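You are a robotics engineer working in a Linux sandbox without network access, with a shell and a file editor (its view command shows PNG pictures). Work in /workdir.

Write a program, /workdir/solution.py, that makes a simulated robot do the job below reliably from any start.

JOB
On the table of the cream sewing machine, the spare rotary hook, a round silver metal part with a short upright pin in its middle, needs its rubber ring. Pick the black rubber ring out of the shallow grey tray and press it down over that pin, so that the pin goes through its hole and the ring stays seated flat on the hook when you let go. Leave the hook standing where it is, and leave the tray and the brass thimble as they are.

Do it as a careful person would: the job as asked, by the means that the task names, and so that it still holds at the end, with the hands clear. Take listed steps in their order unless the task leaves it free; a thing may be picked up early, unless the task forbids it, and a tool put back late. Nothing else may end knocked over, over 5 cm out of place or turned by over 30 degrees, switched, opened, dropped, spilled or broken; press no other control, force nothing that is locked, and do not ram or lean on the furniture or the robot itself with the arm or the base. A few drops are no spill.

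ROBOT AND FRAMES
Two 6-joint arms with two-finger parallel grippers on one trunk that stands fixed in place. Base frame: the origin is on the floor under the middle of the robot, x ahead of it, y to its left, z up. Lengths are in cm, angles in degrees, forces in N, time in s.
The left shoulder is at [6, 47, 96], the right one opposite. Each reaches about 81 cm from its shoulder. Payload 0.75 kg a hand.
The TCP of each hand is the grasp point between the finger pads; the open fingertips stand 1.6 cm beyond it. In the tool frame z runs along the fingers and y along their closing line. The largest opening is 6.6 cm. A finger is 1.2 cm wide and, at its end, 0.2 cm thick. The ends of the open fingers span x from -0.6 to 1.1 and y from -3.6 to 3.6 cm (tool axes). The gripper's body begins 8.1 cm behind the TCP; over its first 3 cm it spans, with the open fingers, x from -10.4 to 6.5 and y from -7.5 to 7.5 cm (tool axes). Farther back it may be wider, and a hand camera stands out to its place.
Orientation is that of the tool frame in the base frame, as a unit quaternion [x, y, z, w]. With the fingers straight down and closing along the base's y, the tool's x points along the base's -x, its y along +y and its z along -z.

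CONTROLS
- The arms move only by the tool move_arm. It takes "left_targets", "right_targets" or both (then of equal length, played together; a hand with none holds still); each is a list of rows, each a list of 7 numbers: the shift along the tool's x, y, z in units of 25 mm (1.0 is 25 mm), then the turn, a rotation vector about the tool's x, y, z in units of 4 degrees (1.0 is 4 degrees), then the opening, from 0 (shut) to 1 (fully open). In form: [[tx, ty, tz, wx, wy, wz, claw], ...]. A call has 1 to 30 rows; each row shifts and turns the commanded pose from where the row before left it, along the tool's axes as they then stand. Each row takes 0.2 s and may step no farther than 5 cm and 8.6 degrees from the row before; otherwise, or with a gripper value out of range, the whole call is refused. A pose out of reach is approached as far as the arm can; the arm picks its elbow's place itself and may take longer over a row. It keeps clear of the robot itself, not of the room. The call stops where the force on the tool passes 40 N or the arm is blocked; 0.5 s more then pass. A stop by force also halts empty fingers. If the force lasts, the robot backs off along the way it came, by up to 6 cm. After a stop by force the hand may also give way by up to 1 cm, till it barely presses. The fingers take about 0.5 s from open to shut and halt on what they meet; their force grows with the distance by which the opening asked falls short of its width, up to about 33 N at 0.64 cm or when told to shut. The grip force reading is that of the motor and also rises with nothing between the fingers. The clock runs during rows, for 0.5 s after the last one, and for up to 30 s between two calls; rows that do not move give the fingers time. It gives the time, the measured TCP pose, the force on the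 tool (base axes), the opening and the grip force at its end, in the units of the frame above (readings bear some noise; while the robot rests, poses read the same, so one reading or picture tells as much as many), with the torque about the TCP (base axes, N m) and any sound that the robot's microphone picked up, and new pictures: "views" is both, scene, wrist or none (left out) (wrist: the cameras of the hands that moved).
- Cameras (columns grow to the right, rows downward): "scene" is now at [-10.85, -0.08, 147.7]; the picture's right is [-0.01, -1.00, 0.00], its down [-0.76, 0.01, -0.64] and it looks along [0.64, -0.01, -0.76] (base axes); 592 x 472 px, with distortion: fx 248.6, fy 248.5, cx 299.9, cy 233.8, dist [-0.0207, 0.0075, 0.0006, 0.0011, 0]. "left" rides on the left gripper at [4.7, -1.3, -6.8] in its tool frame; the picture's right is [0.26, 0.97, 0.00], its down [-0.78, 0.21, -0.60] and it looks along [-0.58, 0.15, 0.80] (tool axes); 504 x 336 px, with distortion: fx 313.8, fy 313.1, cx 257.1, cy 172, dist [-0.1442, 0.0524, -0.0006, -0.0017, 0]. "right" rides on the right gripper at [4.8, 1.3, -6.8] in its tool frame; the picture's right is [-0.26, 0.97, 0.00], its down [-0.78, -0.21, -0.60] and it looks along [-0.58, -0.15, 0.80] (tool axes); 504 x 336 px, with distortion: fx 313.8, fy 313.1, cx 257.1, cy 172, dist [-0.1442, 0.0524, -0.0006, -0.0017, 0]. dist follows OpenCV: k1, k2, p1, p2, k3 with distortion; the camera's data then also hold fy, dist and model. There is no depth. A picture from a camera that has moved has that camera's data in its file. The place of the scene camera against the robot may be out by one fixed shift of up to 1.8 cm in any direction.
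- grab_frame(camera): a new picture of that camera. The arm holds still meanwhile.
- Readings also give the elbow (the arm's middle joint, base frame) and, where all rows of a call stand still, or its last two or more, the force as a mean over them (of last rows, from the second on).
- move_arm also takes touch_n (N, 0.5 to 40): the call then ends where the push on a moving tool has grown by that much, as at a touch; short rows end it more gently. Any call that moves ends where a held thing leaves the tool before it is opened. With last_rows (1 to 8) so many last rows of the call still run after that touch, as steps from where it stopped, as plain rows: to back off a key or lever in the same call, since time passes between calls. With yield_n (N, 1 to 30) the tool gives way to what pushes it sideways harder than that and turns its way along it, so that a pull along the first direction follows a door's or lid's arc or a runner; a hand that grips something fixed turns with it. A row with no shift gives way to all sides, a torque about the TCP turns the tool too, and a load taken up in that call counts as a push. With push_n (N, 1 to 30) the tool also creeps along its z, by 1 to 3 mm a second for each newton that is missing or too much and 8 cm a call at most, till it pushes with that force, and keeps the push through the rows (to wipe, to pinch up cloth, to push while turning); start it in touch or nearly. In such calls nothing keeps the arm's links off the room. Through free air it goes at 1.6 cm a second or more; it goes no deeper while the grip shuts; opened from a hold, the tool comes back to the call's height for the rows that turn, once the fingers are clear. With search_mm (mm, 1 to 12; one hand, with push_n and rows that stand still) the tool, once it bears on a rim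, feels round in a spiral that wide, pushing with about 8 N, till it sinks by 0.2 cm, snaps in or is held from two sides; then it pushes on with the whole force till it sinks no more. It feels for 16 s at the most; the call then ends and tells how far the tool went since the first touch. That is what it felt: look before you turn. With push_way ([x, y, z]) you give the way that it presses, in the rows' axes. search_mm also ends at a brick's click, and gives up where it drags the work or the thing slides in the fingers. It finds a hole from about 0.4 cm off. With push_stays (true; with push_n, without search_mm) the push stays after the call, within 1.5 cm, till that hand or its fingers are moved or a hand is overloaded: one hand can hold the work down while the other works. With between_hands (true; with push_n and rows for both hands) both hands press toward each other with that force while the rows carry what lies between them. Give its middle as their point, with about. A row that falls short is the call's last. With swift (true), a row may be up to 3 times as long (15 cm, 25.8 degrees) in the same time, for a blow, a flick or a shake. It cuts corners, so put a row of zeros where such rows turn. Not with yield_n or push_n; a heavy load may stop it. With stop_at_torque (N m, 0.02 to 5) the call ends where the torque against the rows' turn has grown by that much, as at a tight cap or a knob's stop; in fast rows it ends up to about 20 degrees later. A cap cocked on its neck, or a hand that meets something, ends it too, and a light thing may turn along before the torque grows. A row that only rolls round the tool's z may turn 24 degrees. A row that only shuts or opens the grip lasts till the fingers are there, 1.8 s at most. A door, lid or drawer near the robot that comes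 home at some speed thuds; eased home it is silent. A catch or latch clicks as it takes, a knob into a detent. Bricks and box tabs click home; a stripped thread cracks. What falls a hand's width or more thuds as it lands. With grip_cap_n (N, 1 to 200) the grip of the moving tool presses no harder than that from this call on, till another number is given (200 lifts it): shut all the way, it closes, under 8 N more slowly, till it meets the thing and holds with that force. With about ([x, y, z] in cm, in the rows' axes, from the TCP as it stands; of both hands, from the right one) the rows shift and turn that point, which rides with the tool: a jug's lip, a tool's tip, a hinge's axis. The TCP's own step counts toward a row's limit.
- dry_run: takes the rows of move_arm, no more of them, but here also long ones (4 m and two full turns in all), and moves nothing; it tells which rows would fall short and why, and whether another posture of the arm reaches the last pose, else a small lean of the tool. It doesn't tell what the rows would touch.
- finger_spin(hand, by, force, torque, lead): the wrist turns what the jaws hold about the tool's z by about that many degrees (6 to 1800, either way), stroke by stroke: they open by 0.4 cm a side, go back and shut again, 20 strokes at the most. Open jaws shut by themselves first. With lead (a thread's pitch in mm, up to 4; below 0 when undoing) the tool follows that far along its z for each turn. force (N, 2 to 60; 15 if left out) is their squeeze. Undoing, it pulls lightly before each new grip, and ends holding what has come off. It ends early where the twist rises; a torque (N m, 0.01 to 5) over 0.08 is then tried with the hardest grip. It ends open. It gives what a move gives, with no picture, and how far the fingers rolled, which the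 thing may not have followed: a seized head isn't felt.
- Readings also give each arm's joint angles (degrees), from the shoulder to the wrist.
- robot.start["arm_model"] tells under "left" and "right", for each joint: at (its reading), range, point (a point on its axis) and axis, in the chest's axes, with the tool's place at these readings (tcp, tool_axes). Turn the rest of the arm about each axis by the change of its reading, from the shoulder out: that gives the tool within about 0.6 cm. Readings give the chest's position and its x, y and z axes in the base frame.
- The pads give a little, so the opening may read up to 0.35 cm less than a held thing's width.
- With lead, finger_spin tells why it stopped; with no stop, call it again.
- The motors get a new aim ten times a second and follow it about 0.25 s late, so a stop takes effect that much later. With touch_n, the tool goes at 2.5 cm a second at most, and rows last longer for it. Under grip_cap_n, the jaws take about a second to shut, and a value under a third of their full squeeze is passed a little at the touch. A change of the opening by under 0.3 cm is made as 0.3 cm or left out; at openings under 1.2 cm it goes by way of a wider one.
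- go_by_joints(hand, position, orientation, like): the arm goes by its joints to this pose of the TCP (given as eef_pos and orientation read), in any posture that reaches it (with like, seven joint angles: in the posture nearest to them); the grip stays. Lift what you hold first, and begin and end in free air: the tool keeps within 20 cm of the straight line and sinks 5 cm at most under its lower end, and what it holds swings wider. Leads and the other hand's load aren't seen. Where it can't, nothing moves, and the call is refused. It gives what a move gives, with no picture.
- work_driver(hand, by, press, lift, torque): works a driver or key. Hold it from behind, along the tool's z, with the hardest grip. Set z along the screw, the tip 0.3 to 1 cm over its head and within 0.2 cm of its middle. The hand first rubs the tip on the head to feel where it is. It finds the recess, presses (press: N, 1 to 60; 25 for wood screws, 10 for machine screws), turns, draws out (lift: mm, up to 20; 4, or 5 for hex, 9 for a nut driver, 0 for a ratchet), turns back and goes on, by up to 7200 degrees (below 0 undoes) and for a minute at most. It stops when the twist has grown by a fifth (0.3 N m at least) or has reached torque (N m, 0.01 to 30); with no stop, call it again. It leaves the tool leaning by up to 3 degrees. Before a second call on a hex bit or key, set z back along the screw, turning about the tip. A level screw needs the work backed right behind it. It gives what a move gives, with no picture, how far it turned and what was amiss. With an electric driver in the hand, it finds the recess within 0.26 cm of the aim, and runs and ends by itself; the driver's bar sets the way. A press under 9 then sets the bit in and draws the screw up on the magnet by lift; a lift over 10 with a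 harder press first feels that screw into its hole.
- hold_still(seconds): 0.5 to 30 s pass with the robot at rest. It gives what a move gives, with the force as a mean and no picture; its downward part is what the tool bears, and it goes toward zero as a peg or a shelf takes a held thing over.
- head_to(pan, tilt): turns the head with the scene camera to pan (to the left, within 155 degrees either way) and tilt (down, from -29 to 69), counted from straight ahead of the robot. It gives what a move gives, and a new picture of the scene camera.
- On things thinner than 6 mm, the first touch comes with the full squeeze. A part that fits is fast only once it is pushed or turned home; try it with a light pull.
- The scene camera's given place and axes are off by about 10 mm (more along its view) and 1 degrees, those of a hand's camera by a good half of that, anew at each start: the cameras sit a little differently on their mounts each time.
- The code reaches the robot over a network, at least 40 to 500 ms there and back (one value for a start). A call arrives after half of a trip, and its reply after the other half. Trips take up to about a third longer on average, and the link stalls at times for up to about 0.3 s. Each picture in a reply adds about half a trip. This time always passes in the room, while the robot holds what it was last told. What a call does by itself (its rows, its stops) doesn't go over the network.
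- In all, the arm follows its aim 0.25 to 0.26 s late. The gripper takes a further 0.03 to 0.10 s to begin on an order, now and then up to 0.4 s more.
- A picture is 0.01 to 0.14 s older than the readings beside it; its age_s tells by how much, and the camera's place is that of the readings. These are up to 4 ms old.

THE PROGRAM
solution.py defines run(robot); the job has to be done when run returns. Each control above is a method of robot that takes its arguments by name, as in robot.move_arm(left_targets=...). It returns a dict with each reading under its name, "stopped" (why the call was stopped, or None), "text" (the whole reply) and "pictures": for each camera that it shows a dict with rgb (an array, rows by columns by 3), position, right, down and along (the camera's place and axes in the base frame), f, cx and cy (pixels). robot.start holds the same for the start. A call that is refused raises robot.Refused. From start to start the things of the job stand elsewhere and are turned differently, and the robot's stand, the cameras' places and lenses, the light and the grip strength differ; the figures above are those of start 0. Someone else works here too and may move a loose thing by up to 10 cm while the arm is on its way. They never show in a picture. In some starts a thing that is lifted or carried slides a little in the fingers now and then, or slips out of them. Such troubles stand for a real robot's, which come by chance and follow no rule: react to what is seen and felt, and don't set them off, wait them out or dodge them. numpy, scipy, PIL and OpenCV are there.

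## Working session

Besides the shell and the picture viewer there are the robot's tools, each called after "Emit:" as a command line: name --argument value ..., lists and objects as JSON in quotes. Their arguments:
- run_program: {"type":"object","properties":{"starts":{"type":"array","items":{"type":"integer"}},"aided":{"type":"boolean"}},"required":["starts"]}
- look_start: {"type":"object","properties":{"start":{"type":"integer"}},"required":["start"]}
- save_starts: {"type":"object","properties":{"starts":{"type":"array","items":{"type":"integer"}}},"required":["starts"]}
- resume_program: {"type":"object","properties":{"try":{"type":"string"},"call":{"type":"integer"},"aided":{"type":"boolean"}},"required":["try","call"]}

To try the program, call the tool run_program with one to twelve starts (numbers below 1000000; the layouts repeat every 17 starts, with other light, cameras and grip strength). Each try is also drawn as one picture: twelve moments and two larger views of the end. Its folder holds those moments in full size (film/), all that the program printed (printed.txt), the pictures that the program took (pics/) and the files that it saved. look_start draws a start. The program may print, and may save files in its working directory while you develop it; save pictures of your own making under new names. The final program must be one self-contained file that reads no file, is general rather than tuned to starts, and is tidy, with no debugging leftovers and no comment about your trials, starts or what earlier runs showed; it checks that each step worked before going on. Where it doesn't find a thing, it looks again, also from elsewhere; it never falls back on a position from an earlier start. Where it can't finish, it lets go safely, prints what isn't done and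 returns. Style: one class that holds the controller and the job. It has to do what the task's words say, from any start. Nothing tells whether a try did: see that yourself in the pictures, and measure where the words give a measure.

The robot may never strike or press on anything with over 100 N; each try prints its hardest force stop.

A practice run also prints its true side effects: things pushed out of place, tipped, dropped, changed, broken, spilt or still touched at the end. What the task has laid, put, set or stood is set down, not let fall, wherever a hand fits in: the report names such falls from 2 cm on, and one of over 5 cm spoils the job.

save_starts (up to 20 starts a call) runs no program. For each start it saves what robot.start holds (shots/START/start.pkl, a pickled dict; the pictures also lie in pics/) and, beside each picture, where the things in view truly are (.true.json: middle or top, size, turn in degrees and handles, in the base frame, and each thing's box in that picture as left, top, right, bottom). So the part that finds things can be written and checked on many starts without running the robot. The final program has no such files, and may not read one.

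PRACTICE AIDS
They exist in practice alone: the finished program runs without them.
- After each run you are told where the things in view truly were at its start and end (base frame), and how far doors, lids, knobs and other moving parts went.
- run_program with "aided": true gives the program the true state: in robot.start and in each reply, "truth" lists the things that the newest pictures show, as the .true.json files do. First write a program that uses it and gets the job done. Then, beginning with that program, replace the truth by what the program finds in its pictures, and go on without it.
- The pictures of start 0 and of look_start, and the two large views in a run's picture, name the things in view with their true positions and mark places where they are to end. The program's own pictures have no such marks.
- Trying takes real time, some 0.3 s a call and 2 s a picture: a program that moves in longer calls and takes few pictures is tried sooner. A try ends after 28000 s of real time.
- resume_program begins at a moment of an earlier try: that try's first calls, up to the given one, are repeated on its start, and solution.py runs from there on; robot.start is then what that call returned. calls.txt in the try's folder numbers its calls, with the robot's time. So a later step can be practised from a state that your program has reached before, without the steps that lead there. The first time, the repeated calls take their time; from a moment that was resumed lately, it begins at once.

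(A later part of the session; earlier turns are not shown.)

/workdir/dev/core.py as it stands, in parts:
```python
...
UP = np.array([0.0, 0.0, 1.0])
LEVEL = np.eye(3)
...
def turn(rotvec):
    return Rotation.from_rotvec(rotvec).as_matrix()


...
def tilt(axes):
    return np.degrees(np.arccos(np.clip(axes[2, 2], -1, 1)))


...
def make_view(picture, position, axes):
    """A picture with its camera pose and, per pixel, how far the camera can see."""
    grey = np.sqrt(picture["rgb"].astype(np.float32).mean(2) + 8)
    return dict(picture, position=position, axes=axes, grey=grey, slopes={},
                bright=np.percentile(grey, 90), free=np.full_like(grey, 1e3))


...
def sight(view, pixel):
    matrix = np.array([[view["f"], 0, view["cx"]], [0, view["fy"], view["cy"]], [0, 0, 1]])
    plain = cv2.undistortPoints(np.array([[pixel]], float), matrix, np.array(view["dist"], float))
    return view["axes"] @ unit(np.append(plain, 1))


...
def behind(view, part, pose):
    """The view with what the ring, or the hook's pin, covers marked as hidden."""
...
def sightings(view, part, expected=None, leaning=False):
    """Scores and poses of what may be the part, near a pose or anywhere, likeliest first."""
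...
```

Emit:
run_program --starts '[412,413,414,415,416,417,418,419,420,421,422,423]'

```text
start 412: the program ran to its end; ended at 106 s after 50 calls; force stops 0; side effects: none; picture: runs/046_start412/film.png
truly, at the start (base frame, cm): new winder tyre middle [49.0, 5.6, 73.7], turned -90.0 degrees; new rotary hook middle [37.4, 14.9, 74.4], turned -119.0 degrees; new thimble middle [42.0, -10.4, 74.0], turned -90.0 degrees; coverstitch machine foot lifter middle [64.9, -6.3, 92.2], turned to 70.0 degrees (shut 0.0, open 70.0); label tray middle [49.0, 5.6, 73.5], turned 0.0 degrees; coverstitch machine needle bar middle [67.0, -15.0, 88.6], slid to 0.0 (shut 0.0, open 2.4); coverstitch machine presser foot middle [67.0, -13.5, 86.3], slid to 1.2 (shut 0.0, open 1.2); coverstitch machine feed dog middle [67.0, -14.9, 81.6], slid to 0.0 (shut -0.6, open 0.6); coverstitch machine first tension knob middle [76.0, -19.1, 100.5], turned to 90.0 degrees (shut 0.0, open 180.0)
truly, at the end (base frame, cm): new winder tyre middle [37.6, 15.0, 74.9], turned -91.0 degrees; new rotary hook middle [37.4, 14.9, 74.4], turned -119.0 degrees; new thimble middle [42.0, -10.4, 74.0], turned -90.0 degrees; label tray middle [49.0, 5.6, 73.5], turned 0.0 degrees; coverstitch machine presser foot middle [67.0, -13.5, 86.3], slid to 1.2 (shut 0.0, open 1.2); coverstitch machine foot lifter middle [64.9, -6.3, 92.2], turned to 70.0 degrees (shut 0.0, open 70.0)
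truly, parts that move: coverstitch machine foot lifter turns from 0 (shut) to 70 (open) degrees: 70 at the start, 70 to 70 on the way, 70 at the end; coverstitch machine needle bar slides from 0 (shut) to 24 (open) mm: 0 at the start, 0 to 0 on the way, 0 at the end; coverstitch machine presser foot slides from 0 (shut) to 12 (open) mm: 12 at the start, 12 to 12 on the way, 12 at the end; coverstitch machine feed dog slides from -6 (shut) to 6 (open) mm: 0 at the start, 0 to 0 on the way, 0 at the end; coverstitch machine first tension knob turns from 0 (shut) to 180 (open) degrees: 90 at the start, 90 to 90 on the way, 90 at the end; coverstitch machine looper cover turns from 0 (shut) to 85 (open) degrees: 0 at the start, 0 to 0 on the way, 0 at the end
The ring is seated on the hook.

start 413: the program ran to its end; ended at 172 s after 91 calls; force stops 0; side effects: none; picture: runs/046_start413/film.png
truly, at the start (base frame, cm): new winder tyre middle [49.0, 9.3, 73.7], turned -90.0 degrees; new rotary hook middle [31.3, -1.1, 74.4], turned 51.0 degrees; new thimble middle [42.0, -6.7, 74.0], turned -90.0 degrees; coverstitch machine foot lifter middle [64.9, -6.3, 92.2], turned to 70.0 degrees (shut 0.0, open 70.0); label tray middle [49.0, 9.3, 73.5], turned 0.0 degrees; coverstitch machine needle bar middle [67.0, -15.0, 88.6], slid to 0.0 (shut 0.0, open 2.4); coverstitch machine presser foot middle [67.0, -13.5, 86.3], slid to 1.2 (shut 0.0, open 1.2)
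truly, at the end (base frame, cm): new winder tyre middle [31.1, -1.1, 74.9], turned -117.0 degrees; new rotary hook middle [31.3, -1.1, 74.4], turned 51.0 degrees; new thimble middle [42.0, -6.7, 74.0], turned -90.0 degrees; label tray middle [49.0, 9.3, 73.5], turned 0.0 degrees; coverstitch machine presser foot middle [67.0, -13.5, 86.3], slid to 1.2 (shut 0.0, open 1.2); coverstitch machine foot lifter middle [64.9, -6.3, 92.2], turned to 70.0 degrees (shut 0.0, open 70.0)
truly, parts that move: coverstitch machine foot lifter turns from 0 (shut) to 70 (open) degrees: 70 at the start, 70 to 70 on the way, 70 at the end; coverstitch machine needle bar slides from 0 (shut) to 24 (open) mm: 0 at the start, 0 to 0 on the way, 0 at the end; coverstitch machine presser foot slides from 0 (shut) to 12 (open) mm: 12 at the start, 12 to 12 on the way, 12 at the end; coverstitch machine feed dog slides from -6 (shut) to 6 (open) mm: 0 at the start, 0 to 0 on the way, 0 at the end; coverstitch machine looper cover turns from 0 (shut) to 85 (open) degrees: 0 at the start, 0 to 0 on the way, 0 at the end
The ring is seated on the hook.

start 414: the program ran to its end; ended at 115 s after 53 calls; force stops 0; side effects: none; picture: runs/046_start414/film.png
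truly, at the start (base frame, cm): new winder tyre middle [46.8, 0.0, 73.7], turned -90.0 degrees; new rotary hook middle [36.7, 4.3, 74.4], turned -95.0 degrees; label tray middle [46.8, 0.0, 73.5], turned 0.0 degrees; new thimble middle [39.8, -16.0, 74.0], turned -90.0 degrees; coverstitch machine foot lifter middle [69.9, -1.3, 92.2], turned to 70.0 degrees (shut 0.0, open 70.0); coverstitch machine needle bar middle [72.0, -10.0, 88.6], slid to 0.0 (shut 0.0, open 2.4); coverstitch machine presser foot middle [72.0, -8.5, 86.3], slid to 1.2 (shut 0.0, open 1.2)
truly, at the end (base frame, cm): new winder tyre middle [36.7, 4.4, 74.9], turned -95.0 degrees; new rotary hook middle [36.8, 4.2, 74.4], turned -94.0 degrees; new thimble middle [39.8, -16.0, 74.0], turned -90.0 degrees; label tray middle [46.8, 0.0, 73.5], turned 0.0 degrees
truly, parts that move: coverstitch machine foot lifter turns from 0 (shut) to 70 (open) degrees: 70 at the start, 70 to 70 on the way, 70 at the end; coverstitch machine needle bar slides from 0 (shut) to 24 (open) mm: 0 at the start, 0 to 0 on the way, 0 at the end; coverstitch machine presser foot slides from 0 (shut) to 12 (open) mm: 12 at the start, 12 to 12 on the way, 12 at the end; coverstitch machine first tension knob turns from 0 (shut) to 180 (open) degrees: 90 at the start, 90 to 90 on the way, 90 at the end; coverstitch machine looper cover turns from 0 (shut) to 85 (open) degrees: 0 at the start, 0 to 0 on the way, 0 at the end
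The ring is seated on the hook.

start 415: the program ran to its end; ended at 89 s after 49 calls; force stops 0; side effects: none; picture: runs/046_start415/film.png
truly, at the start (base frame, cm): new winder tyre middle [49.0, 20.8, 73.7], turned -90.0 degrees; new rotary hook middle [33.7, 19.7, 74.4], turned 155.0 degrees; new thimble middle [42.0, 4.8, 74.0], turned -90.0 degrees; coverstitch machine foot lifter middle [64.9, 3.7, 92.2], turned to 70.0 degrees (shut 0.0, open 70.0); coverstitch machine needle bar middle [67.0, -5.0, 88.6], slid to 0.0 (shut 0.0, open 2.4); coverstitch machine presser foot middle [67.0, -3.5, 86.3], slid to 1.2 (shut 0.0, open 1.2); label tray middle [49.0, 20.8, 73.5], turned 0.0 degrees; coverstitch machine feed dog middle [67.0, -4.9, 81.6], slid to 0.0 (shut -0.6, open 0.6); coverstitch machine first tension knob middle [76.0, -9.1, 100.5], turned to 90.0 degrees (shut 0.0, open 180.0)
truly, at the end (base frame, cm): new winder tyre middle [33.6, 19.5, 74.9], turned -103.0 degrees; new rotary hook middle [33.6, 19.6, 74.4], turned 154.0 degrees; label tray middle [49.0, 20.8, 73.5], turned 0.0 degrees; new thimble middle [42.0, 4.8, 74.0], turned -90.0 degrees
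truly, parts that move: coverstitch machine foot lifter turns from 0 (shut) to 70 (open) degrees: 70 at the start, 70 to 70 on the way, 70 at the end; coverstitch machine needle bar slides from 0 (shut) to 24 (open) mm: 0 at the start, 0 to 0 on the way, 0 at the end; coverstitch machine presser foot slides from 0 (shut) to 12 (open) mm: 12 at the start, 12 to 12 on the way, 12 at the end; coverstitch machine feed dog slides from -6 (shut) to 6 (open) mm: 0 at the start, 0 to 0 on the way, 0 at the end; coverstitch machine first tension knob turns from 0 (shut) to 180 (open) degrees: 90 at the start, 90 to 90 on the way, 90 at the end; coverstitch machine looper cover turns from 0 (shut) to 85 (open) degrees: 0 at the start, 0 to 0 on the way, 0 at the end
The ring is seated on the hook.

start 416: the program ran to its end; ended at 82 s after 44 calls; force stops 0; side effects: none; picture: runs/046_start416/film.png
truly, at the start (base frame, cm): new winder tyre middle [49.0, 4.8, 73.7], turned -90.0 degrees; new rotary hook middle [37.9, 15.5, 74.4], turned 124.0 degrees; new thimble middle [42.0, -11.2, 74.0], turned -90.0 degrees; coverstitch machine foot lifter middle [64.9, -6.3, 92.2], turned to 70.0 degrees (shut 0.0, open 70.0); label tray middle [49.0, 4.8, 73.5], turned 0.0 degrees; coverstitch machine needle bar middle [67.0, -15.0, 88.6], slid to 0.0 (shut 0.0, open 2.4); coverstitch machine presser foot middle [67.0, -13.5, 86.3], slid to 1.2 (shut 0.0, open 1.2)
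truly, at the end (base frame, cm): new winder tyre middle [37.8, 15.7, 74.9], turned -89.0 degrees; new rotary hook middle [37.9, 15.7, 74.4], turned 124.0 degrees; new thimble middle [42.0, -11.2, 74.0], turned -90.0 degrees; label tray middle [49.0, 4.8, 73.5], turned 0.0 degrees; coverstitch machine presser foot middle [67.0, -13.5, 86.3], slid to 1.2 (shut 0.0, open 1.2); coverstitch machine foot lifter middle [64.9, -6.3, 92.2], turned to 70.0 degrees (shut 0.0, open 70.0)
truly, parts that move: coverstitch machine foot lifter turns from 0 (shut) to 70 (open) degrees: 70 at the start, 70 to 70 on the way, 70 at the end; coverstitch machine needle bar slides from 0 (shut) to 24 (open) mm: 0 at the start, 0 to 0 on the way, 0 at the end; coverstitch machine presser foot slides from 0 (shut) to 12 (open) mm: 12 at the start, 12 to 12 on the way, 12 at the end; coverstitch machine first tension knob turns from 0 (shut) to 180 (open) degrees: 90 at the start, 90 to 90 on the way, 90 at the end; coverstitch machine looper cover turns from 0 (shut) to 85 (open) degrees: 0 at the start, 0 to 0 on the way, 0 at the end
The ring is seated on the hook.

start 417: the program ran to its end; ended at 118 s after 56 calls; force stops 0; side effects: none; picture: runs/046_start417/film.png
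truly, at the start (base frame, cm): new winder tyre middle [49.2, 0.0, 73.7], turned -90.0 degrees; new rotary hook middle [39.6, 11.3, 74.4], turned -172.0 degrees; new thimble middle [42.2, -16.0, 74.0], turned -90.0 degrees; label tray middle [49.2, 0.0, 73.5], turned 0.0 degrees; coverstitch machine foot lifter middle [69.9, -1.3, 92.2], turned to 70.0 degrees (shut 0.0, open 70.0); coverstitch machine needle bar middle [72.0, -10.0, 88.6], slid to 0.0 (shut 0.0, open 2.4); coverstitch machine presser foot middle [72.0, -8.5, 86.3], slid to 1.2 (shut 0.0, open 1.2); coverstitch machine feed dog middle [72.0, -9.9, 81.6], slid to 0.0 (shut -0.6, open 0.6); coverstitch machine first tension knob middle [81.0, -14.1, 100.5], turned to 90.0 degrees (shut 0.0, open 180.0)
truly, at the end (base frame, cm): new winder tyre middle [39.6, 11.2, 74.9], turned -90.0 degrees; new rotary hook middle [39.6, 11.3, 74.4], turned -172.0 degrees; new thimble middle [42.2, -16.0, 74.0], turned -90.0 degrees
truly, parts that move: coverstitch machine foot lifter turns from 0 (shut) to 70 (open) degrees: 70 at the start, 70 to 70 on the way, 70 at the end; coverstitch machine needle bar slides from 0 (shut) to 24 (open) mm: 0 at the start, 0 to 0 on the way, 0 at the end; coverstitch machine presser foot slides from 0 (shut) to 12 (open) mm: 12 at the start, 12 to 12 on the way, 12 at the end; coverstitch machine feed dog slides from -6 (shut) to 6 (open) mm: 0 at the start, 0 to 0 on the way, 0 at the end; coverstitch machine first tension knob turns from 0 (shut) to 180 (open) degrees: 90 at the start, 90 to 90 on the way, 90 at the end; coverstitch machine looper cover turns from 0 (shut) to 85 (open) degrees: 0 at the start, 0 to 0 on the way, 0 at the end
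The ring is seated on the hook.

start 418: the program ran to its end; ended at 107 s after 55 calls; force stops 0; side effects: none; picture: runs/046_start418/film.png
truly, at the start (base frame, cm): new winder tyre middle [54.0, -7.4, 73.7], turned -90.0 degrees; new rotary hook middle [36.1, 0.2, 74.4], turned -141.0 degrees; new thimble middle [47.0, -23.4, 74.0], turned -90.0 degrees; label tray middle [54.0, -7.4, 73.5], turned 0.0 degrees; coverstitch machine needle bar middle [72.0, -10.0, 88.6], slid to 0.0 (shut 0.0, open 2.4); coverstitch machine presser foot middle [72.0, -8.5, 86.3], slid to 1.2 (shut 0.0, open 1.2); coverstitch machine foot lifter middle [69.9, -1.3, 92.2], turned to 70.0 degrees (shut 0.0, open 70.0); coverstitch machine feed dog middle [72.0, -9.9, 81.6], slid to 0.0 (shut -0.6, open 0.6); coverstitch machine first tension knob middle [81.0, -14.1, 100.5], turned to 90.0 degrees (shut 0.0, open 180.0)
truly, at the end (base frame, cm): new winder tyre middle [36.0, 0.2, 74.9], turned -71.0 degrees; new rotary hook middle [36.1, 0.2, 74.4], turned -141.0 degrees; new thimble middle [47.0, -23.4, 74.0], turned -90.0 degrees; label tray middle [54.0, -7.4, 73.5], turned 0.0 degrees
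truly, parts that move: coverstitch machine needle bar slides from 0 (shut) to 24 (open) mm: 0 at the start, 0 to 0 on the way, 0 at the end; coverstitch machine presser foot slides from 0 (shut) to 12 (open) mm: 12 at the start, 12 to 12 on the way, 12 at the end; coverstitch machine foot lifter turns from 0 (shut) to 70 (open) degrees: 70 at the start, 70 to 70 on the way, 70 at the end; coverstitch machine feed dog slides from -6 (shut) to 6 (open) mm: 0 at the start, 0 to 0 on the way, 0 at the end; coverstitch machine first tension knob turns from 0 (shut) to 180 (open) degrees: 90 at the start, 90 to 90 on the way, 90 at the end; coverstitch machine looper cover turns from 0 (shut) to 85 (open) degrees: 0 at the start, 0 to 0 on the way, 0 at the end
The ring is seated on the hook.

start 419: the program ran to its end; ended at 86 s after 48 calls; force stops 0; side effects: none; picture: runs/046_start419/film.png
truly, at the start (base frame, cm): new winder tyre middle [50.9, 5.0, 73.7], turned -90.0 degrees; new rotary hook middle [42.5, 2.7, 74.4], turned -159.0 degrees; new thimble middle [43.9, -11.0, 74.0], turned -90.0 degrees; label tray middle [50.9, 5.0, 73.5], turned 0.0 degrees; coverstitch machine foot lifter middle [69.9, 3.7, 92.2], turned to 70.0 degrees (shut 0.0, open 70.0); coverstitch machine presser foot middle [72.0, -3.5, 86.3], slid to 1.2 (shut 0.0, open 1.2); coverstitch machine needle bar middle [72.0, -5.0, 88.6], slid to 0.0 (shut 0.0, open 2.4)
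truly, at the end (base frame, cm): new winder tyre middle [42.5, 2.7, 74.9], turned -97.0 degrees; new rotary hook middle [42.5, 2.7, 74.4], turned -159.0 degrees; new thimble middle [43.9, -11.0, 74.0], turned -90.0 degrees; label tray middle [50.9, 5.0, 73.5], turned 0.0 degrees
truly, parts that move: coverstitch machine foot lifter turns from 0 (shut) to 70 (open) degrees: 70 at the start, 70 to 70 on the way, 70 at the end; coverstitch machine presser foot slides from 0 (shut) to 12 (open) mm: 12 at the start, 12 to 12 on the way, 12 at the end; coverstitch machine needle bar slides from 0 (shut) to 24 (open) mm: 0 at the start, 0 to 0 on the way, 0 at the end; coverstitch machine feed dog slides from -6 (shut) to 6 (open) mm: 0 at the start, 0 to 0 on the way, 0 at the end; coverstitch machine first tension knob turns from 0 (shut) to 180 (open) degrees: 90 at the start, 90 to 90 on the way, 90 at the end; coverstitch machine looper cover turns from 0 (shut) to 85 (open) degrees: 0 at the start, 0 to 0 on the way, 0 at the end; coverstitch machine second tension knob turns from 0 (shut) to 180 (open) degrees: 90 at the start, 90 to 90 on the way, 90 at the end
The ring is seated on the hook.

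start 420: the program ran to its end; ended at 149 s after 65 calls; force stops 0; side effects: none; picture: runs/046_start420/film.png
truly, at the start (base frame, cm): new winder tyre middle [53.0, -5.0, 73.7], turned -90.0 degrees; new rotary hook middle [31.5, -2.9, 74.4], turned -100.0 degrees; new thimble middle [46.0, -21.0, 74.0], turned -90.0 degrees; coverstitch machine needle bar middle [67.0, -15.0, 88.6], slid to 0.0 (shut 0.0, open 2.4); coverstitch machine foot lifter middle [64.9, -6.3, 92.2], turned to 70.0 degrees (shut 0.0, open 70.0); coverstitch machine presser foot middle [67.0, -13.5, 86.3], slid to 1.2 (shut 0.0, open 1.2); coverstitch machine feed dog middle [67.0, -14.9, 81.6], slid to 0.0 (shut -0.6, open 0.6); label tray middle [53.0, -5.0, 73.5], turned 0.0 degrees; coverstitch machine first tension knob middle [76.0, -19.1, 100.5], turned to 90.0 degrees (shut 0.0, open 180.0); coverstitch machine looper cover middle [79.0, -22.2, 77.2], turned to 0.0 degrees (shut 0.0, open 85.0)
truly, at the end (base frame, cm): new winder tyre middle [31.8, -3.0, 74.9], turned -72.0 degrees; new rotary hook middle [31.7, -2.9, 74.4], turned -100.0 degrees; new thimble middle [46.0, -21.0, 74.0], turned -90.0 degrees; coverstitch machine presser foot middle [67.0, -13.5, 86.3], slid to 1.2 (shut 0.0, open 1.2); label tray middle [53.0, -5.0, 73.5], turned 0.0 degrees; coverstitch machine foot lifter middle [64.9, -6.3, 92.2], turned to 70.0 degrees (shut 0.0, open 70.0)
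truly, parts that move: coverstitch machine needle bar slides from 0 (shut) to 24 (open) mm: 0 at the start, 0 to 0 on the way, 0 at the end; coverstitch machine foot lifter turns from 0 (shut) to 70 (open) degrees: 70 at the start, 70 to 70 on the way, 70 at the end; coverstitch machine presser foot slides from 0 (shut) to 12 (open) mm: 12 at the start, 12 to 12 on the way, 12 at the end; coverstitch machine feed dog slides from -6 (shut) to 6 (open) mm: 0 at the start, 0 to 0 on the way, 0 at the end; coverstitch machine first tension knob turns from 0 (shut) to 180 (open) degrees: 90 at the start, 90 to 90 on the way, 90 at the end; coverstitch machine looper cover turns from 0 (shut) to 85 (open) degrees: 0 at the start, 0 to 0 on the way, 0 at the end
The ring is seated on the hook.

start 421: the program ran to its end; ended at 197 s after 94 calls; force stops 0; side effects: none; picture: runs/046_start421/film.png
truly, at the start (base frame, cm): new winder tyre middle [54.0, 2.2, 73.7], turned -90.0 degrees; new rotary hook middle [36.0, -7.4, 74.4], turned -24.0 degrees; label tray middle [54.0, 2.2, 73.5], turned 0.0 degrees; new thimble middle [47.0, -13.8, 74.0], turned -90.0 degrees; coverstitch machine needle bar middle [72.0, -15.0, 88.6], slid to 0.0 (shut 0.0, open 2.4); coverstitch machine foot lifter middle [69.9, -6.3, 92.2], turned to 70.0 degrees (shut 0.0, open 70.0); coverstitch machine presser foot middle [72.0, -13.5, 86.3], slid to 1.2 (shut 0.0, open 1.2); coverstitch machine feed dog middle [72.0, -14.9, 81.6], slid to 0.0 (shut -0.6, open 0.6); coverstitch machine first tension knob middle [81.0, -19.1, 100.5], turned to 90.0 degrees (shut 0.0, open 180.0)
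truly, at the end (base frame, cm): new winder tyre middle [35.9, -7.6, 74.9], turned -105.0 degrees; new rotary hook middle [36.0, -7.5, 74.4], turned -23.0 degrees; new thimble middle [47.0, -13.8, 74.0], turned -90.0 degrees
truly, parts that move: coverstitch machine needle bar slides from 0 (shut) to 24 (open) mm: 0 at the start, 0 to 0 on the way, 0 at the end; coverstitch machine foot lifter turns from 0 (shut) to 70 (open) degrees: 70 at the start, 70 to 70 on the way, 70 at the end; coverstitch machine presser foot slides from 0 (shut) to 12 (open) mm: 12 at the start, 12 to 12 on the way, 12 at the end; coverstitch machine feed dog slides from -6 (shut) to 6 (open) mm: 0 at the start, 0 to 0 on the way, 0 at the end; coverstitch machine first tension knob turns from 0 (shut) to 180 (open) degrees: 90 at the start, 90 to 90 on the way, 90 at the end; coverstitch machine looper cover turns from 0 (shut) to 85 (open) degrees: 0 at the start, 0 to 0 on the way, 0 at the end
The ring is seated on the hook.

start 422: the program ran to its end; ended at 104 s after 49 calls; force stops 0; side effects: none; picture: runs/046_start422/film.png
truly, at the start (base frame, cm): new winder tyre middle [49.0, -3.5, 73.7], turned -90.0 degrees; new rotary hook middle [39.9, -0.7, 74.4], turned 24.0 degrees; new thimble middle [42.0, -19.5, 74.0], turned -90.0 degrees; coverstitch machine foot lifter middle [64.9, -1.3, 92.2], turned to 70.0 degrees (shut 0.0, open 70.0); label tray middle [49.0, -3.5, 73.5], turned 0.0 degrees; coverstitch machine needle bar middle [67.0, -10.0, 88.6], slid to 0.0 (shut 0.0, open 2.4)
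truly, at the end (base frame, cm): new winder tyre middle [40.1, -0.6, 74.9], turned -82.0 degrees; new rotary hook middle [39.9, -0.7, 74.4], turned 24.0 degrees; new thimble middle [42.0, -19.5, 74.0], turned -90.0 degrees; label tray middle [49.0, -3.5, 73.5], turned 0.0 degrees
truly, parts that move: coverstitch machine foot lifter turns from 0 (shut) to 70 (open) degrees: 70 at the start, 70 to 70 on the way, 70 at the end; coverstitch machine needle bar slides from 0 (shut) to 24 (open) mm: 0 at the start, 0 to 0 on the way, 0 at the end; coverstitch machine presser foot slides from 0 (shut) to 12 (open) mm: 12 at the start, 12 to 12 on the way, 12 at the end; coverstitch machine feed dog slides from -6 (shut) to 6 (open) mm: 0 at the start, 0 to 0 on the way, 0 at the end; coverstitch machine looper cover turns from 0 (shut) to 85 (open) degrees: 0 at the start, 0 to 0 on the way, 0 at the end
The ring is seated on the hook.

start 423: the program ran to its end; ended at 98 s after 49 calls; force stops 0; side effects: none; picture: runs/046_start423/film.png
truly, at the start (base frame, cm): new winder tyre middle [44.0, 13.8, 73.7], turned -90.0 degrees; new rotary hook middle [30.4, 4.1, 74.4], turned 80.0 degrees; new thimble middle [37.0, -2.2, 74.0], turned -90.0 degrees; coverstitch machine foot lifter middle [59.9, -1.3, 92.2], turned to 70.0 degrees (shut 0.0, open 70.0); coverstitch machine needle bar middle [62.0, -10.0, 88.6], slid to 0.0 (shut 0.0, open 2.4); coverstitch machine presser foot middle [62.0, -8.5, 86.3], slid to 1.2 (shut 0.0, open 1.2); label tray middle [44.0, 13.8, 73.5], turned 0.0 degrees; coverstitch machine feed dog middle [62.0, -9.9, 81.6], slid to 0.0 (shut -0.6, open 0.6); coverstitch machine first tension knob middle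 [71.0, -14.1, 100.5], turned to 90.0 degrees (shut 0.0, open 180.0)
truly, at the end (base frame, cm): new winder tyre middle [30.6, 4.1, 74.9], turned -110.0 degrees; new rotary hook middle [30.5, 4.1, 74.4], turned 80.0 degrees; label tray middle [44.0, 13.8, 73.5], turned 0.0 degrees; new thimble middle [37.0, -2.2, 74.0], turned -90.0 degrees; coverstitch machine presser foot middle [62.0, -8.5, 86.3], slid to 1.2 (shut 0.0, open 1.2); coverstitch machine feed dog middle [62.0, -9.9, 81.6], slid to 0.0 (shut -0.6, open 0.6); coverstitch machine foot lifter middle [59.9, -1.3, 92.2], turned to 70.0 degrees (shut 0.0, open 70.0)
truly, parts that move: coverstitch machine foot lifter turns from 0 (shut) to 70 (open) degrees: 70 at the start, 70 to 70 on the way, 70 at the end; coverstitch machine needle bar slides from 0 (shut) to 24 (open) mm: 0 at the start, 0 to 0 on the way, 0 at the end; coverstitch machine presser foot slides from 0 (shut) to 12 (open) mm: 12 at the start, 12 to 12 on the way, 12 at the end; coverstitch machine feed dog slides from -6 (shut) to 6 (open) mm: 0 at the start, 0 to 0 on the way, 0 at the end; coverstitch machine first tension knob turns from 0 (shut) to 180 (open) degrees: 90 at the start, 90 to 90 on the way, 90 at the end; coverstitch machine looper cover turns from 0 (shut) to 85 (open) degrees: 0 at the start, 0 to 0 on the way, 0 at the end
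The ring is seated on the hook.
```

```bash
cd /workdir/dev && cat > ends.py <<'EOF'
import cv2, glob, sys, os, numpy as np
def tile(f,label):
    im=cv2.resize(cv2.imread(f)[:260,80:424],(172,130),interpolation=cv2.INTER_AREA); im=np.uint8(255*(im/255.)**0.75); cv2.putText(im,label,(3,13),0,0.45,(0,0,255),1); return im
def rows(ims,n=11):
    while len(ims)%n: ims.append(0*ims[0])
    return [np.hstack(ims[i:i+n]) for i in range(0,len(ims),n)]
run=sys.argv[1]; R=[]
for s in sys.argv[2:]:
    fs=[f for f in sorted(glob.glob(f'/workdir/runs/{run}_start{s}/pics/*.png')) if '000_' not in os.path.basename(f)]
    R+=rows([tile(f,s+':'+os.path.basename(f)[:5]) for f in fs])
R+=rows([tile(sorted(glob.glob(d+'/pics/*.png'))[-1],'end '+d.split('start')[-1]) for d in sorted(glob.glob(f'/workdir/runs/{run}_*'))])
cv2.imwrite('/workdir/dev/ma.png',np.vstack(R))
EOF
python3 ends.py 046 413 420 421
```

```text
(no output)
```

View /workdir/dev/ma.png

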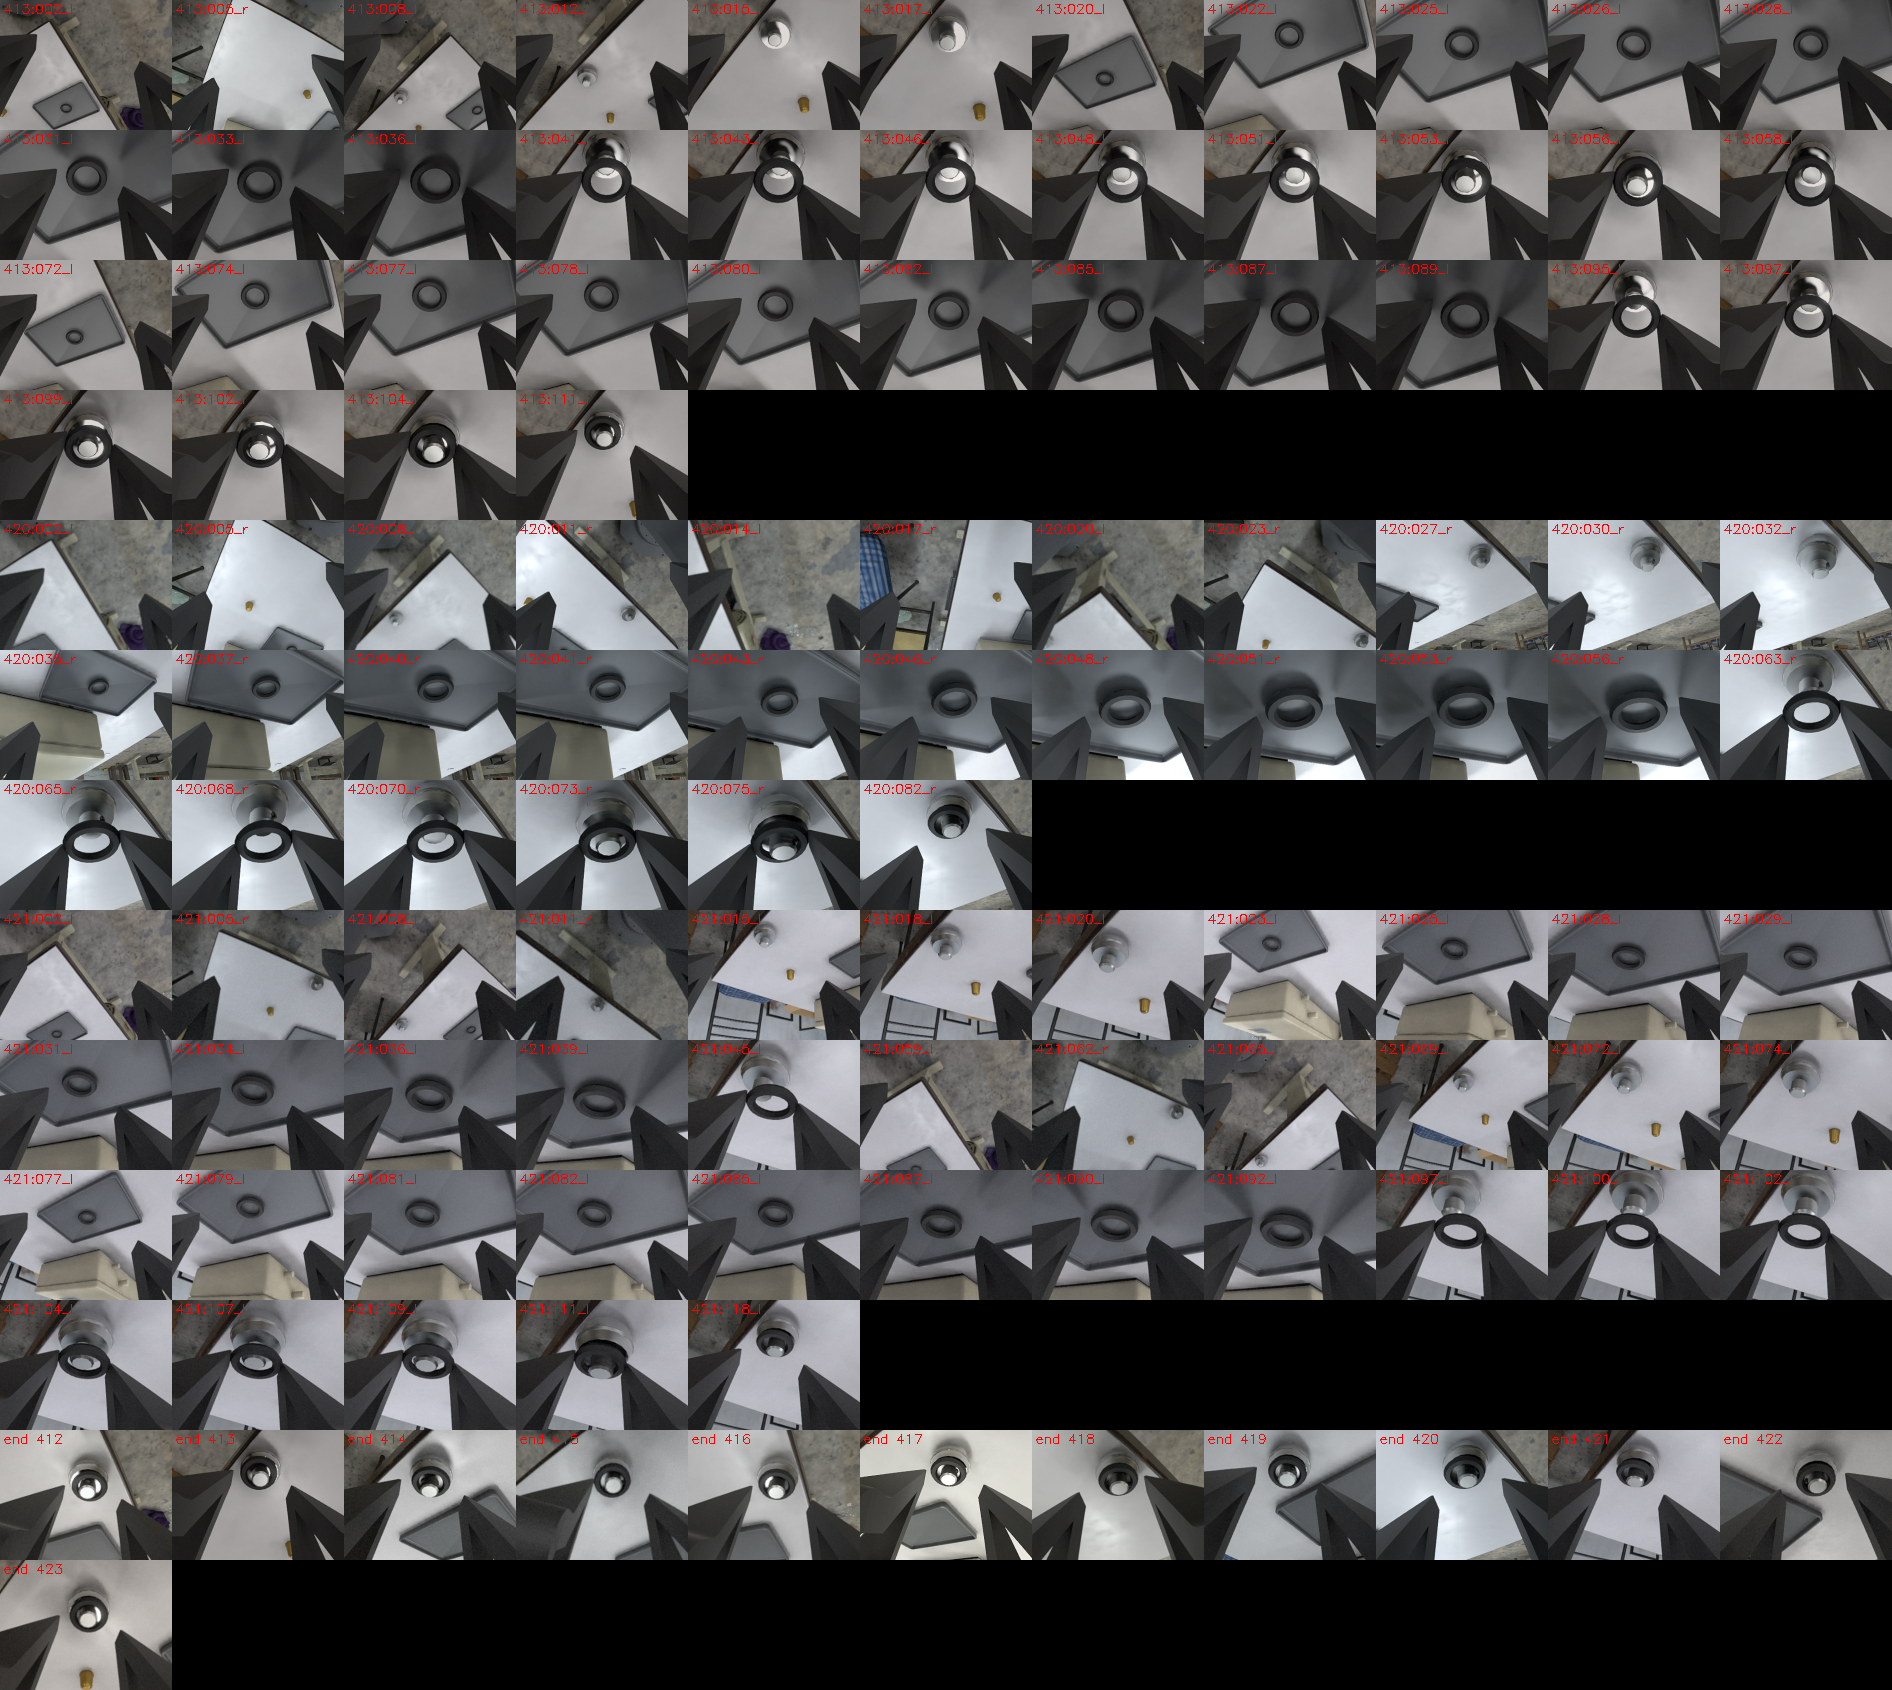

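```bash
cd /workdir/dev && cat offl.py; cat > firstview.py <<'EOF'
import json, cv2, numpy as np, sys
from core import *
np.set_printoptions(precision=2, suppress=True, linewidth=220)
def load(f):
    j=json.load(open(f[:-4]+'.json')); j['rgb']=cv2.imread(f)[...,::-1].copy()
    return make_view(j,np.array(j['position']),np.array([j['right'],j['down'],j['along']]).T)
d='/workdir/runs/046_start421/pics/'
v=load(d+'020_left.png'); h=sightings(v,'hook')[0]; print('inspect',h[0],h[1][0],tilt(h[1][1]))
for n in ('045','097','100'):
    v=load(d+n+'_left.png'); fix=turn(np.cross(h[1][1][:,2],UP)); v['axes']=fix@v['axes']
    ray=sight(v,(250,125)); r=sightings(v,'ring',(v['position']+9.3*ray,LEVEL))[0]
    ray=sight(v,(250,75)); f=sightings(behind(v,'ring',r[1]),'hook',(v['position']+11.5*ray,LEVEL))
    print(n,'ring %.2f'%r[0],*['| %.2f %s %.0f'%(s,r[1][0]-p[0],tilt(p[1])) for s,p in f[:3]])
EOF
python3 firstview.py; python3 - <<'EOF'
import pickle, glob
for d in sorted(glob.glob('/workdir/runs/04[45]_*')):
    LOG,_=pickle.load(open(d+'/log.pkl','rb')); a=[];b=[]
    for p,e in zip(LOG,LOG[1:]):
        fh=[x for x in e['fits'] if x[0]=='hook' and x[2]]
        if e['tag']=='carry' and fh: (a if p['tag']=='straddle' else b).append(round(float(fh[0][2][0][0]),2))
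    print(d[14:],a,min(b))
EOF
python3 -c "
import cv2,numpy as np
d='/workdir/runs/046_start421/pics/'
cv2.imwrite('/workdir/dev/ma.png',cv2.resize(np.hstack([cv2.imread(d+n+'_left.png')[:190,150:350] for n in ('045','097')]),None,fx=2,fy=2))"
```

```text
import sys, json, glob, cv2, numpy as np
sys.path.insert(0,'/workdir/dev')
from core import *
np.set_printoptions(precision=2, suppress=True, linewidth=200)
def load(run,n):
    f=glob.glob(f'/workdir/runs/{run}/pics/{n:03d}_*.json')[0]; p=json.load(open(f)); p['rgb']=cv2.imread(f[:-4]+'png')[...,::-1].copy()
    return make_view(p,np.array(p['position']),np.array([p['right'],p['down'],p['along']]).T)
inspect 0.634605 [36.5  -5.96 74.55] 5.628460601038096
045 ring 0.75 | 0.70 [0.17 1.02 2.12] 1 | 0.25 [-1.22  0.81  1.19] 3 | 0.26 [ 1.05 -0.34  2.  ] 10
097 ring 0.76 | 0.64 [0.36 0.54 2.34] 4 | 0.61 [0.27 0.76 2.62] 1 | 0.29 [ 1.11 -0.69  2.14] 3
100 ring 0.75 | 0.73 [ 0.34 -0.23  2.08] 1 | 0.73 [ 0.34 -0.23  2.07] 1 | 0.44 [-0.02  0.64  3.16] 5
044_start221013 [0.77, 0.73, 0.73, 0.75, 0.74] 0.72
044_start303 [0.77, 0.72, 0.74, 0.73, 0.75] 0.73
044_start405 [0.8, 0.8, 0.8, 0.82, 0.79, 0.73] 0.81
044_start406 [0.88, 0.82, 0.82, 0.78, 0.81, 0.83] 0.8
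044_start407 [0.59, 0.29, 0.43, 0.57, 0.37, 0.6, 0.59, 0.67] 0.58
044_start410 [0.83, 0.82, 0.75, 0.84, 0.8, 0.74, 0.83] 0.73
045_start221013 [0.67, 0.73, 0.65, 0.74] 0.74
045_start404 [0.57, 0.57, 0.52, 0.57] 0.62
045_start406 [0.85, 0.84, 0.83, 0.55] 0.82
045_start407 [0.52, 0.5, 0.54, 0.51] 0.48
```

View /workdir/dev/ma.png

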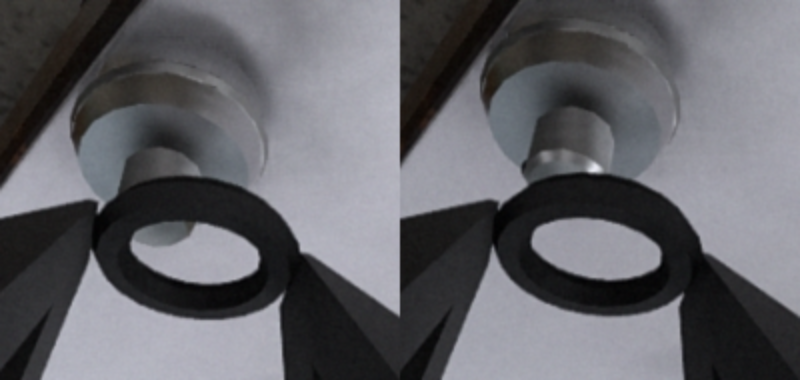

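```bash
cd /workdir && cmp dev/core.py dev/core_v028.py && diff dev/core.py solution.py && echo SAME; wc -l solution.py; grep -n "open(\|imwrite\|pickle\|truth\|TODO\|debug" solution.py; cat dev/build.sh
```

```text
SAME
973 solution.py
#!/bin/sh
cd /workdir/dev; if [ "$1" = final ]; then cp core.py ../solution.py; else cat core.py wrap.py $@ > ../solution.py; fi; python -m py_compile ../solution.py; rm -rf ../__pycache__
```

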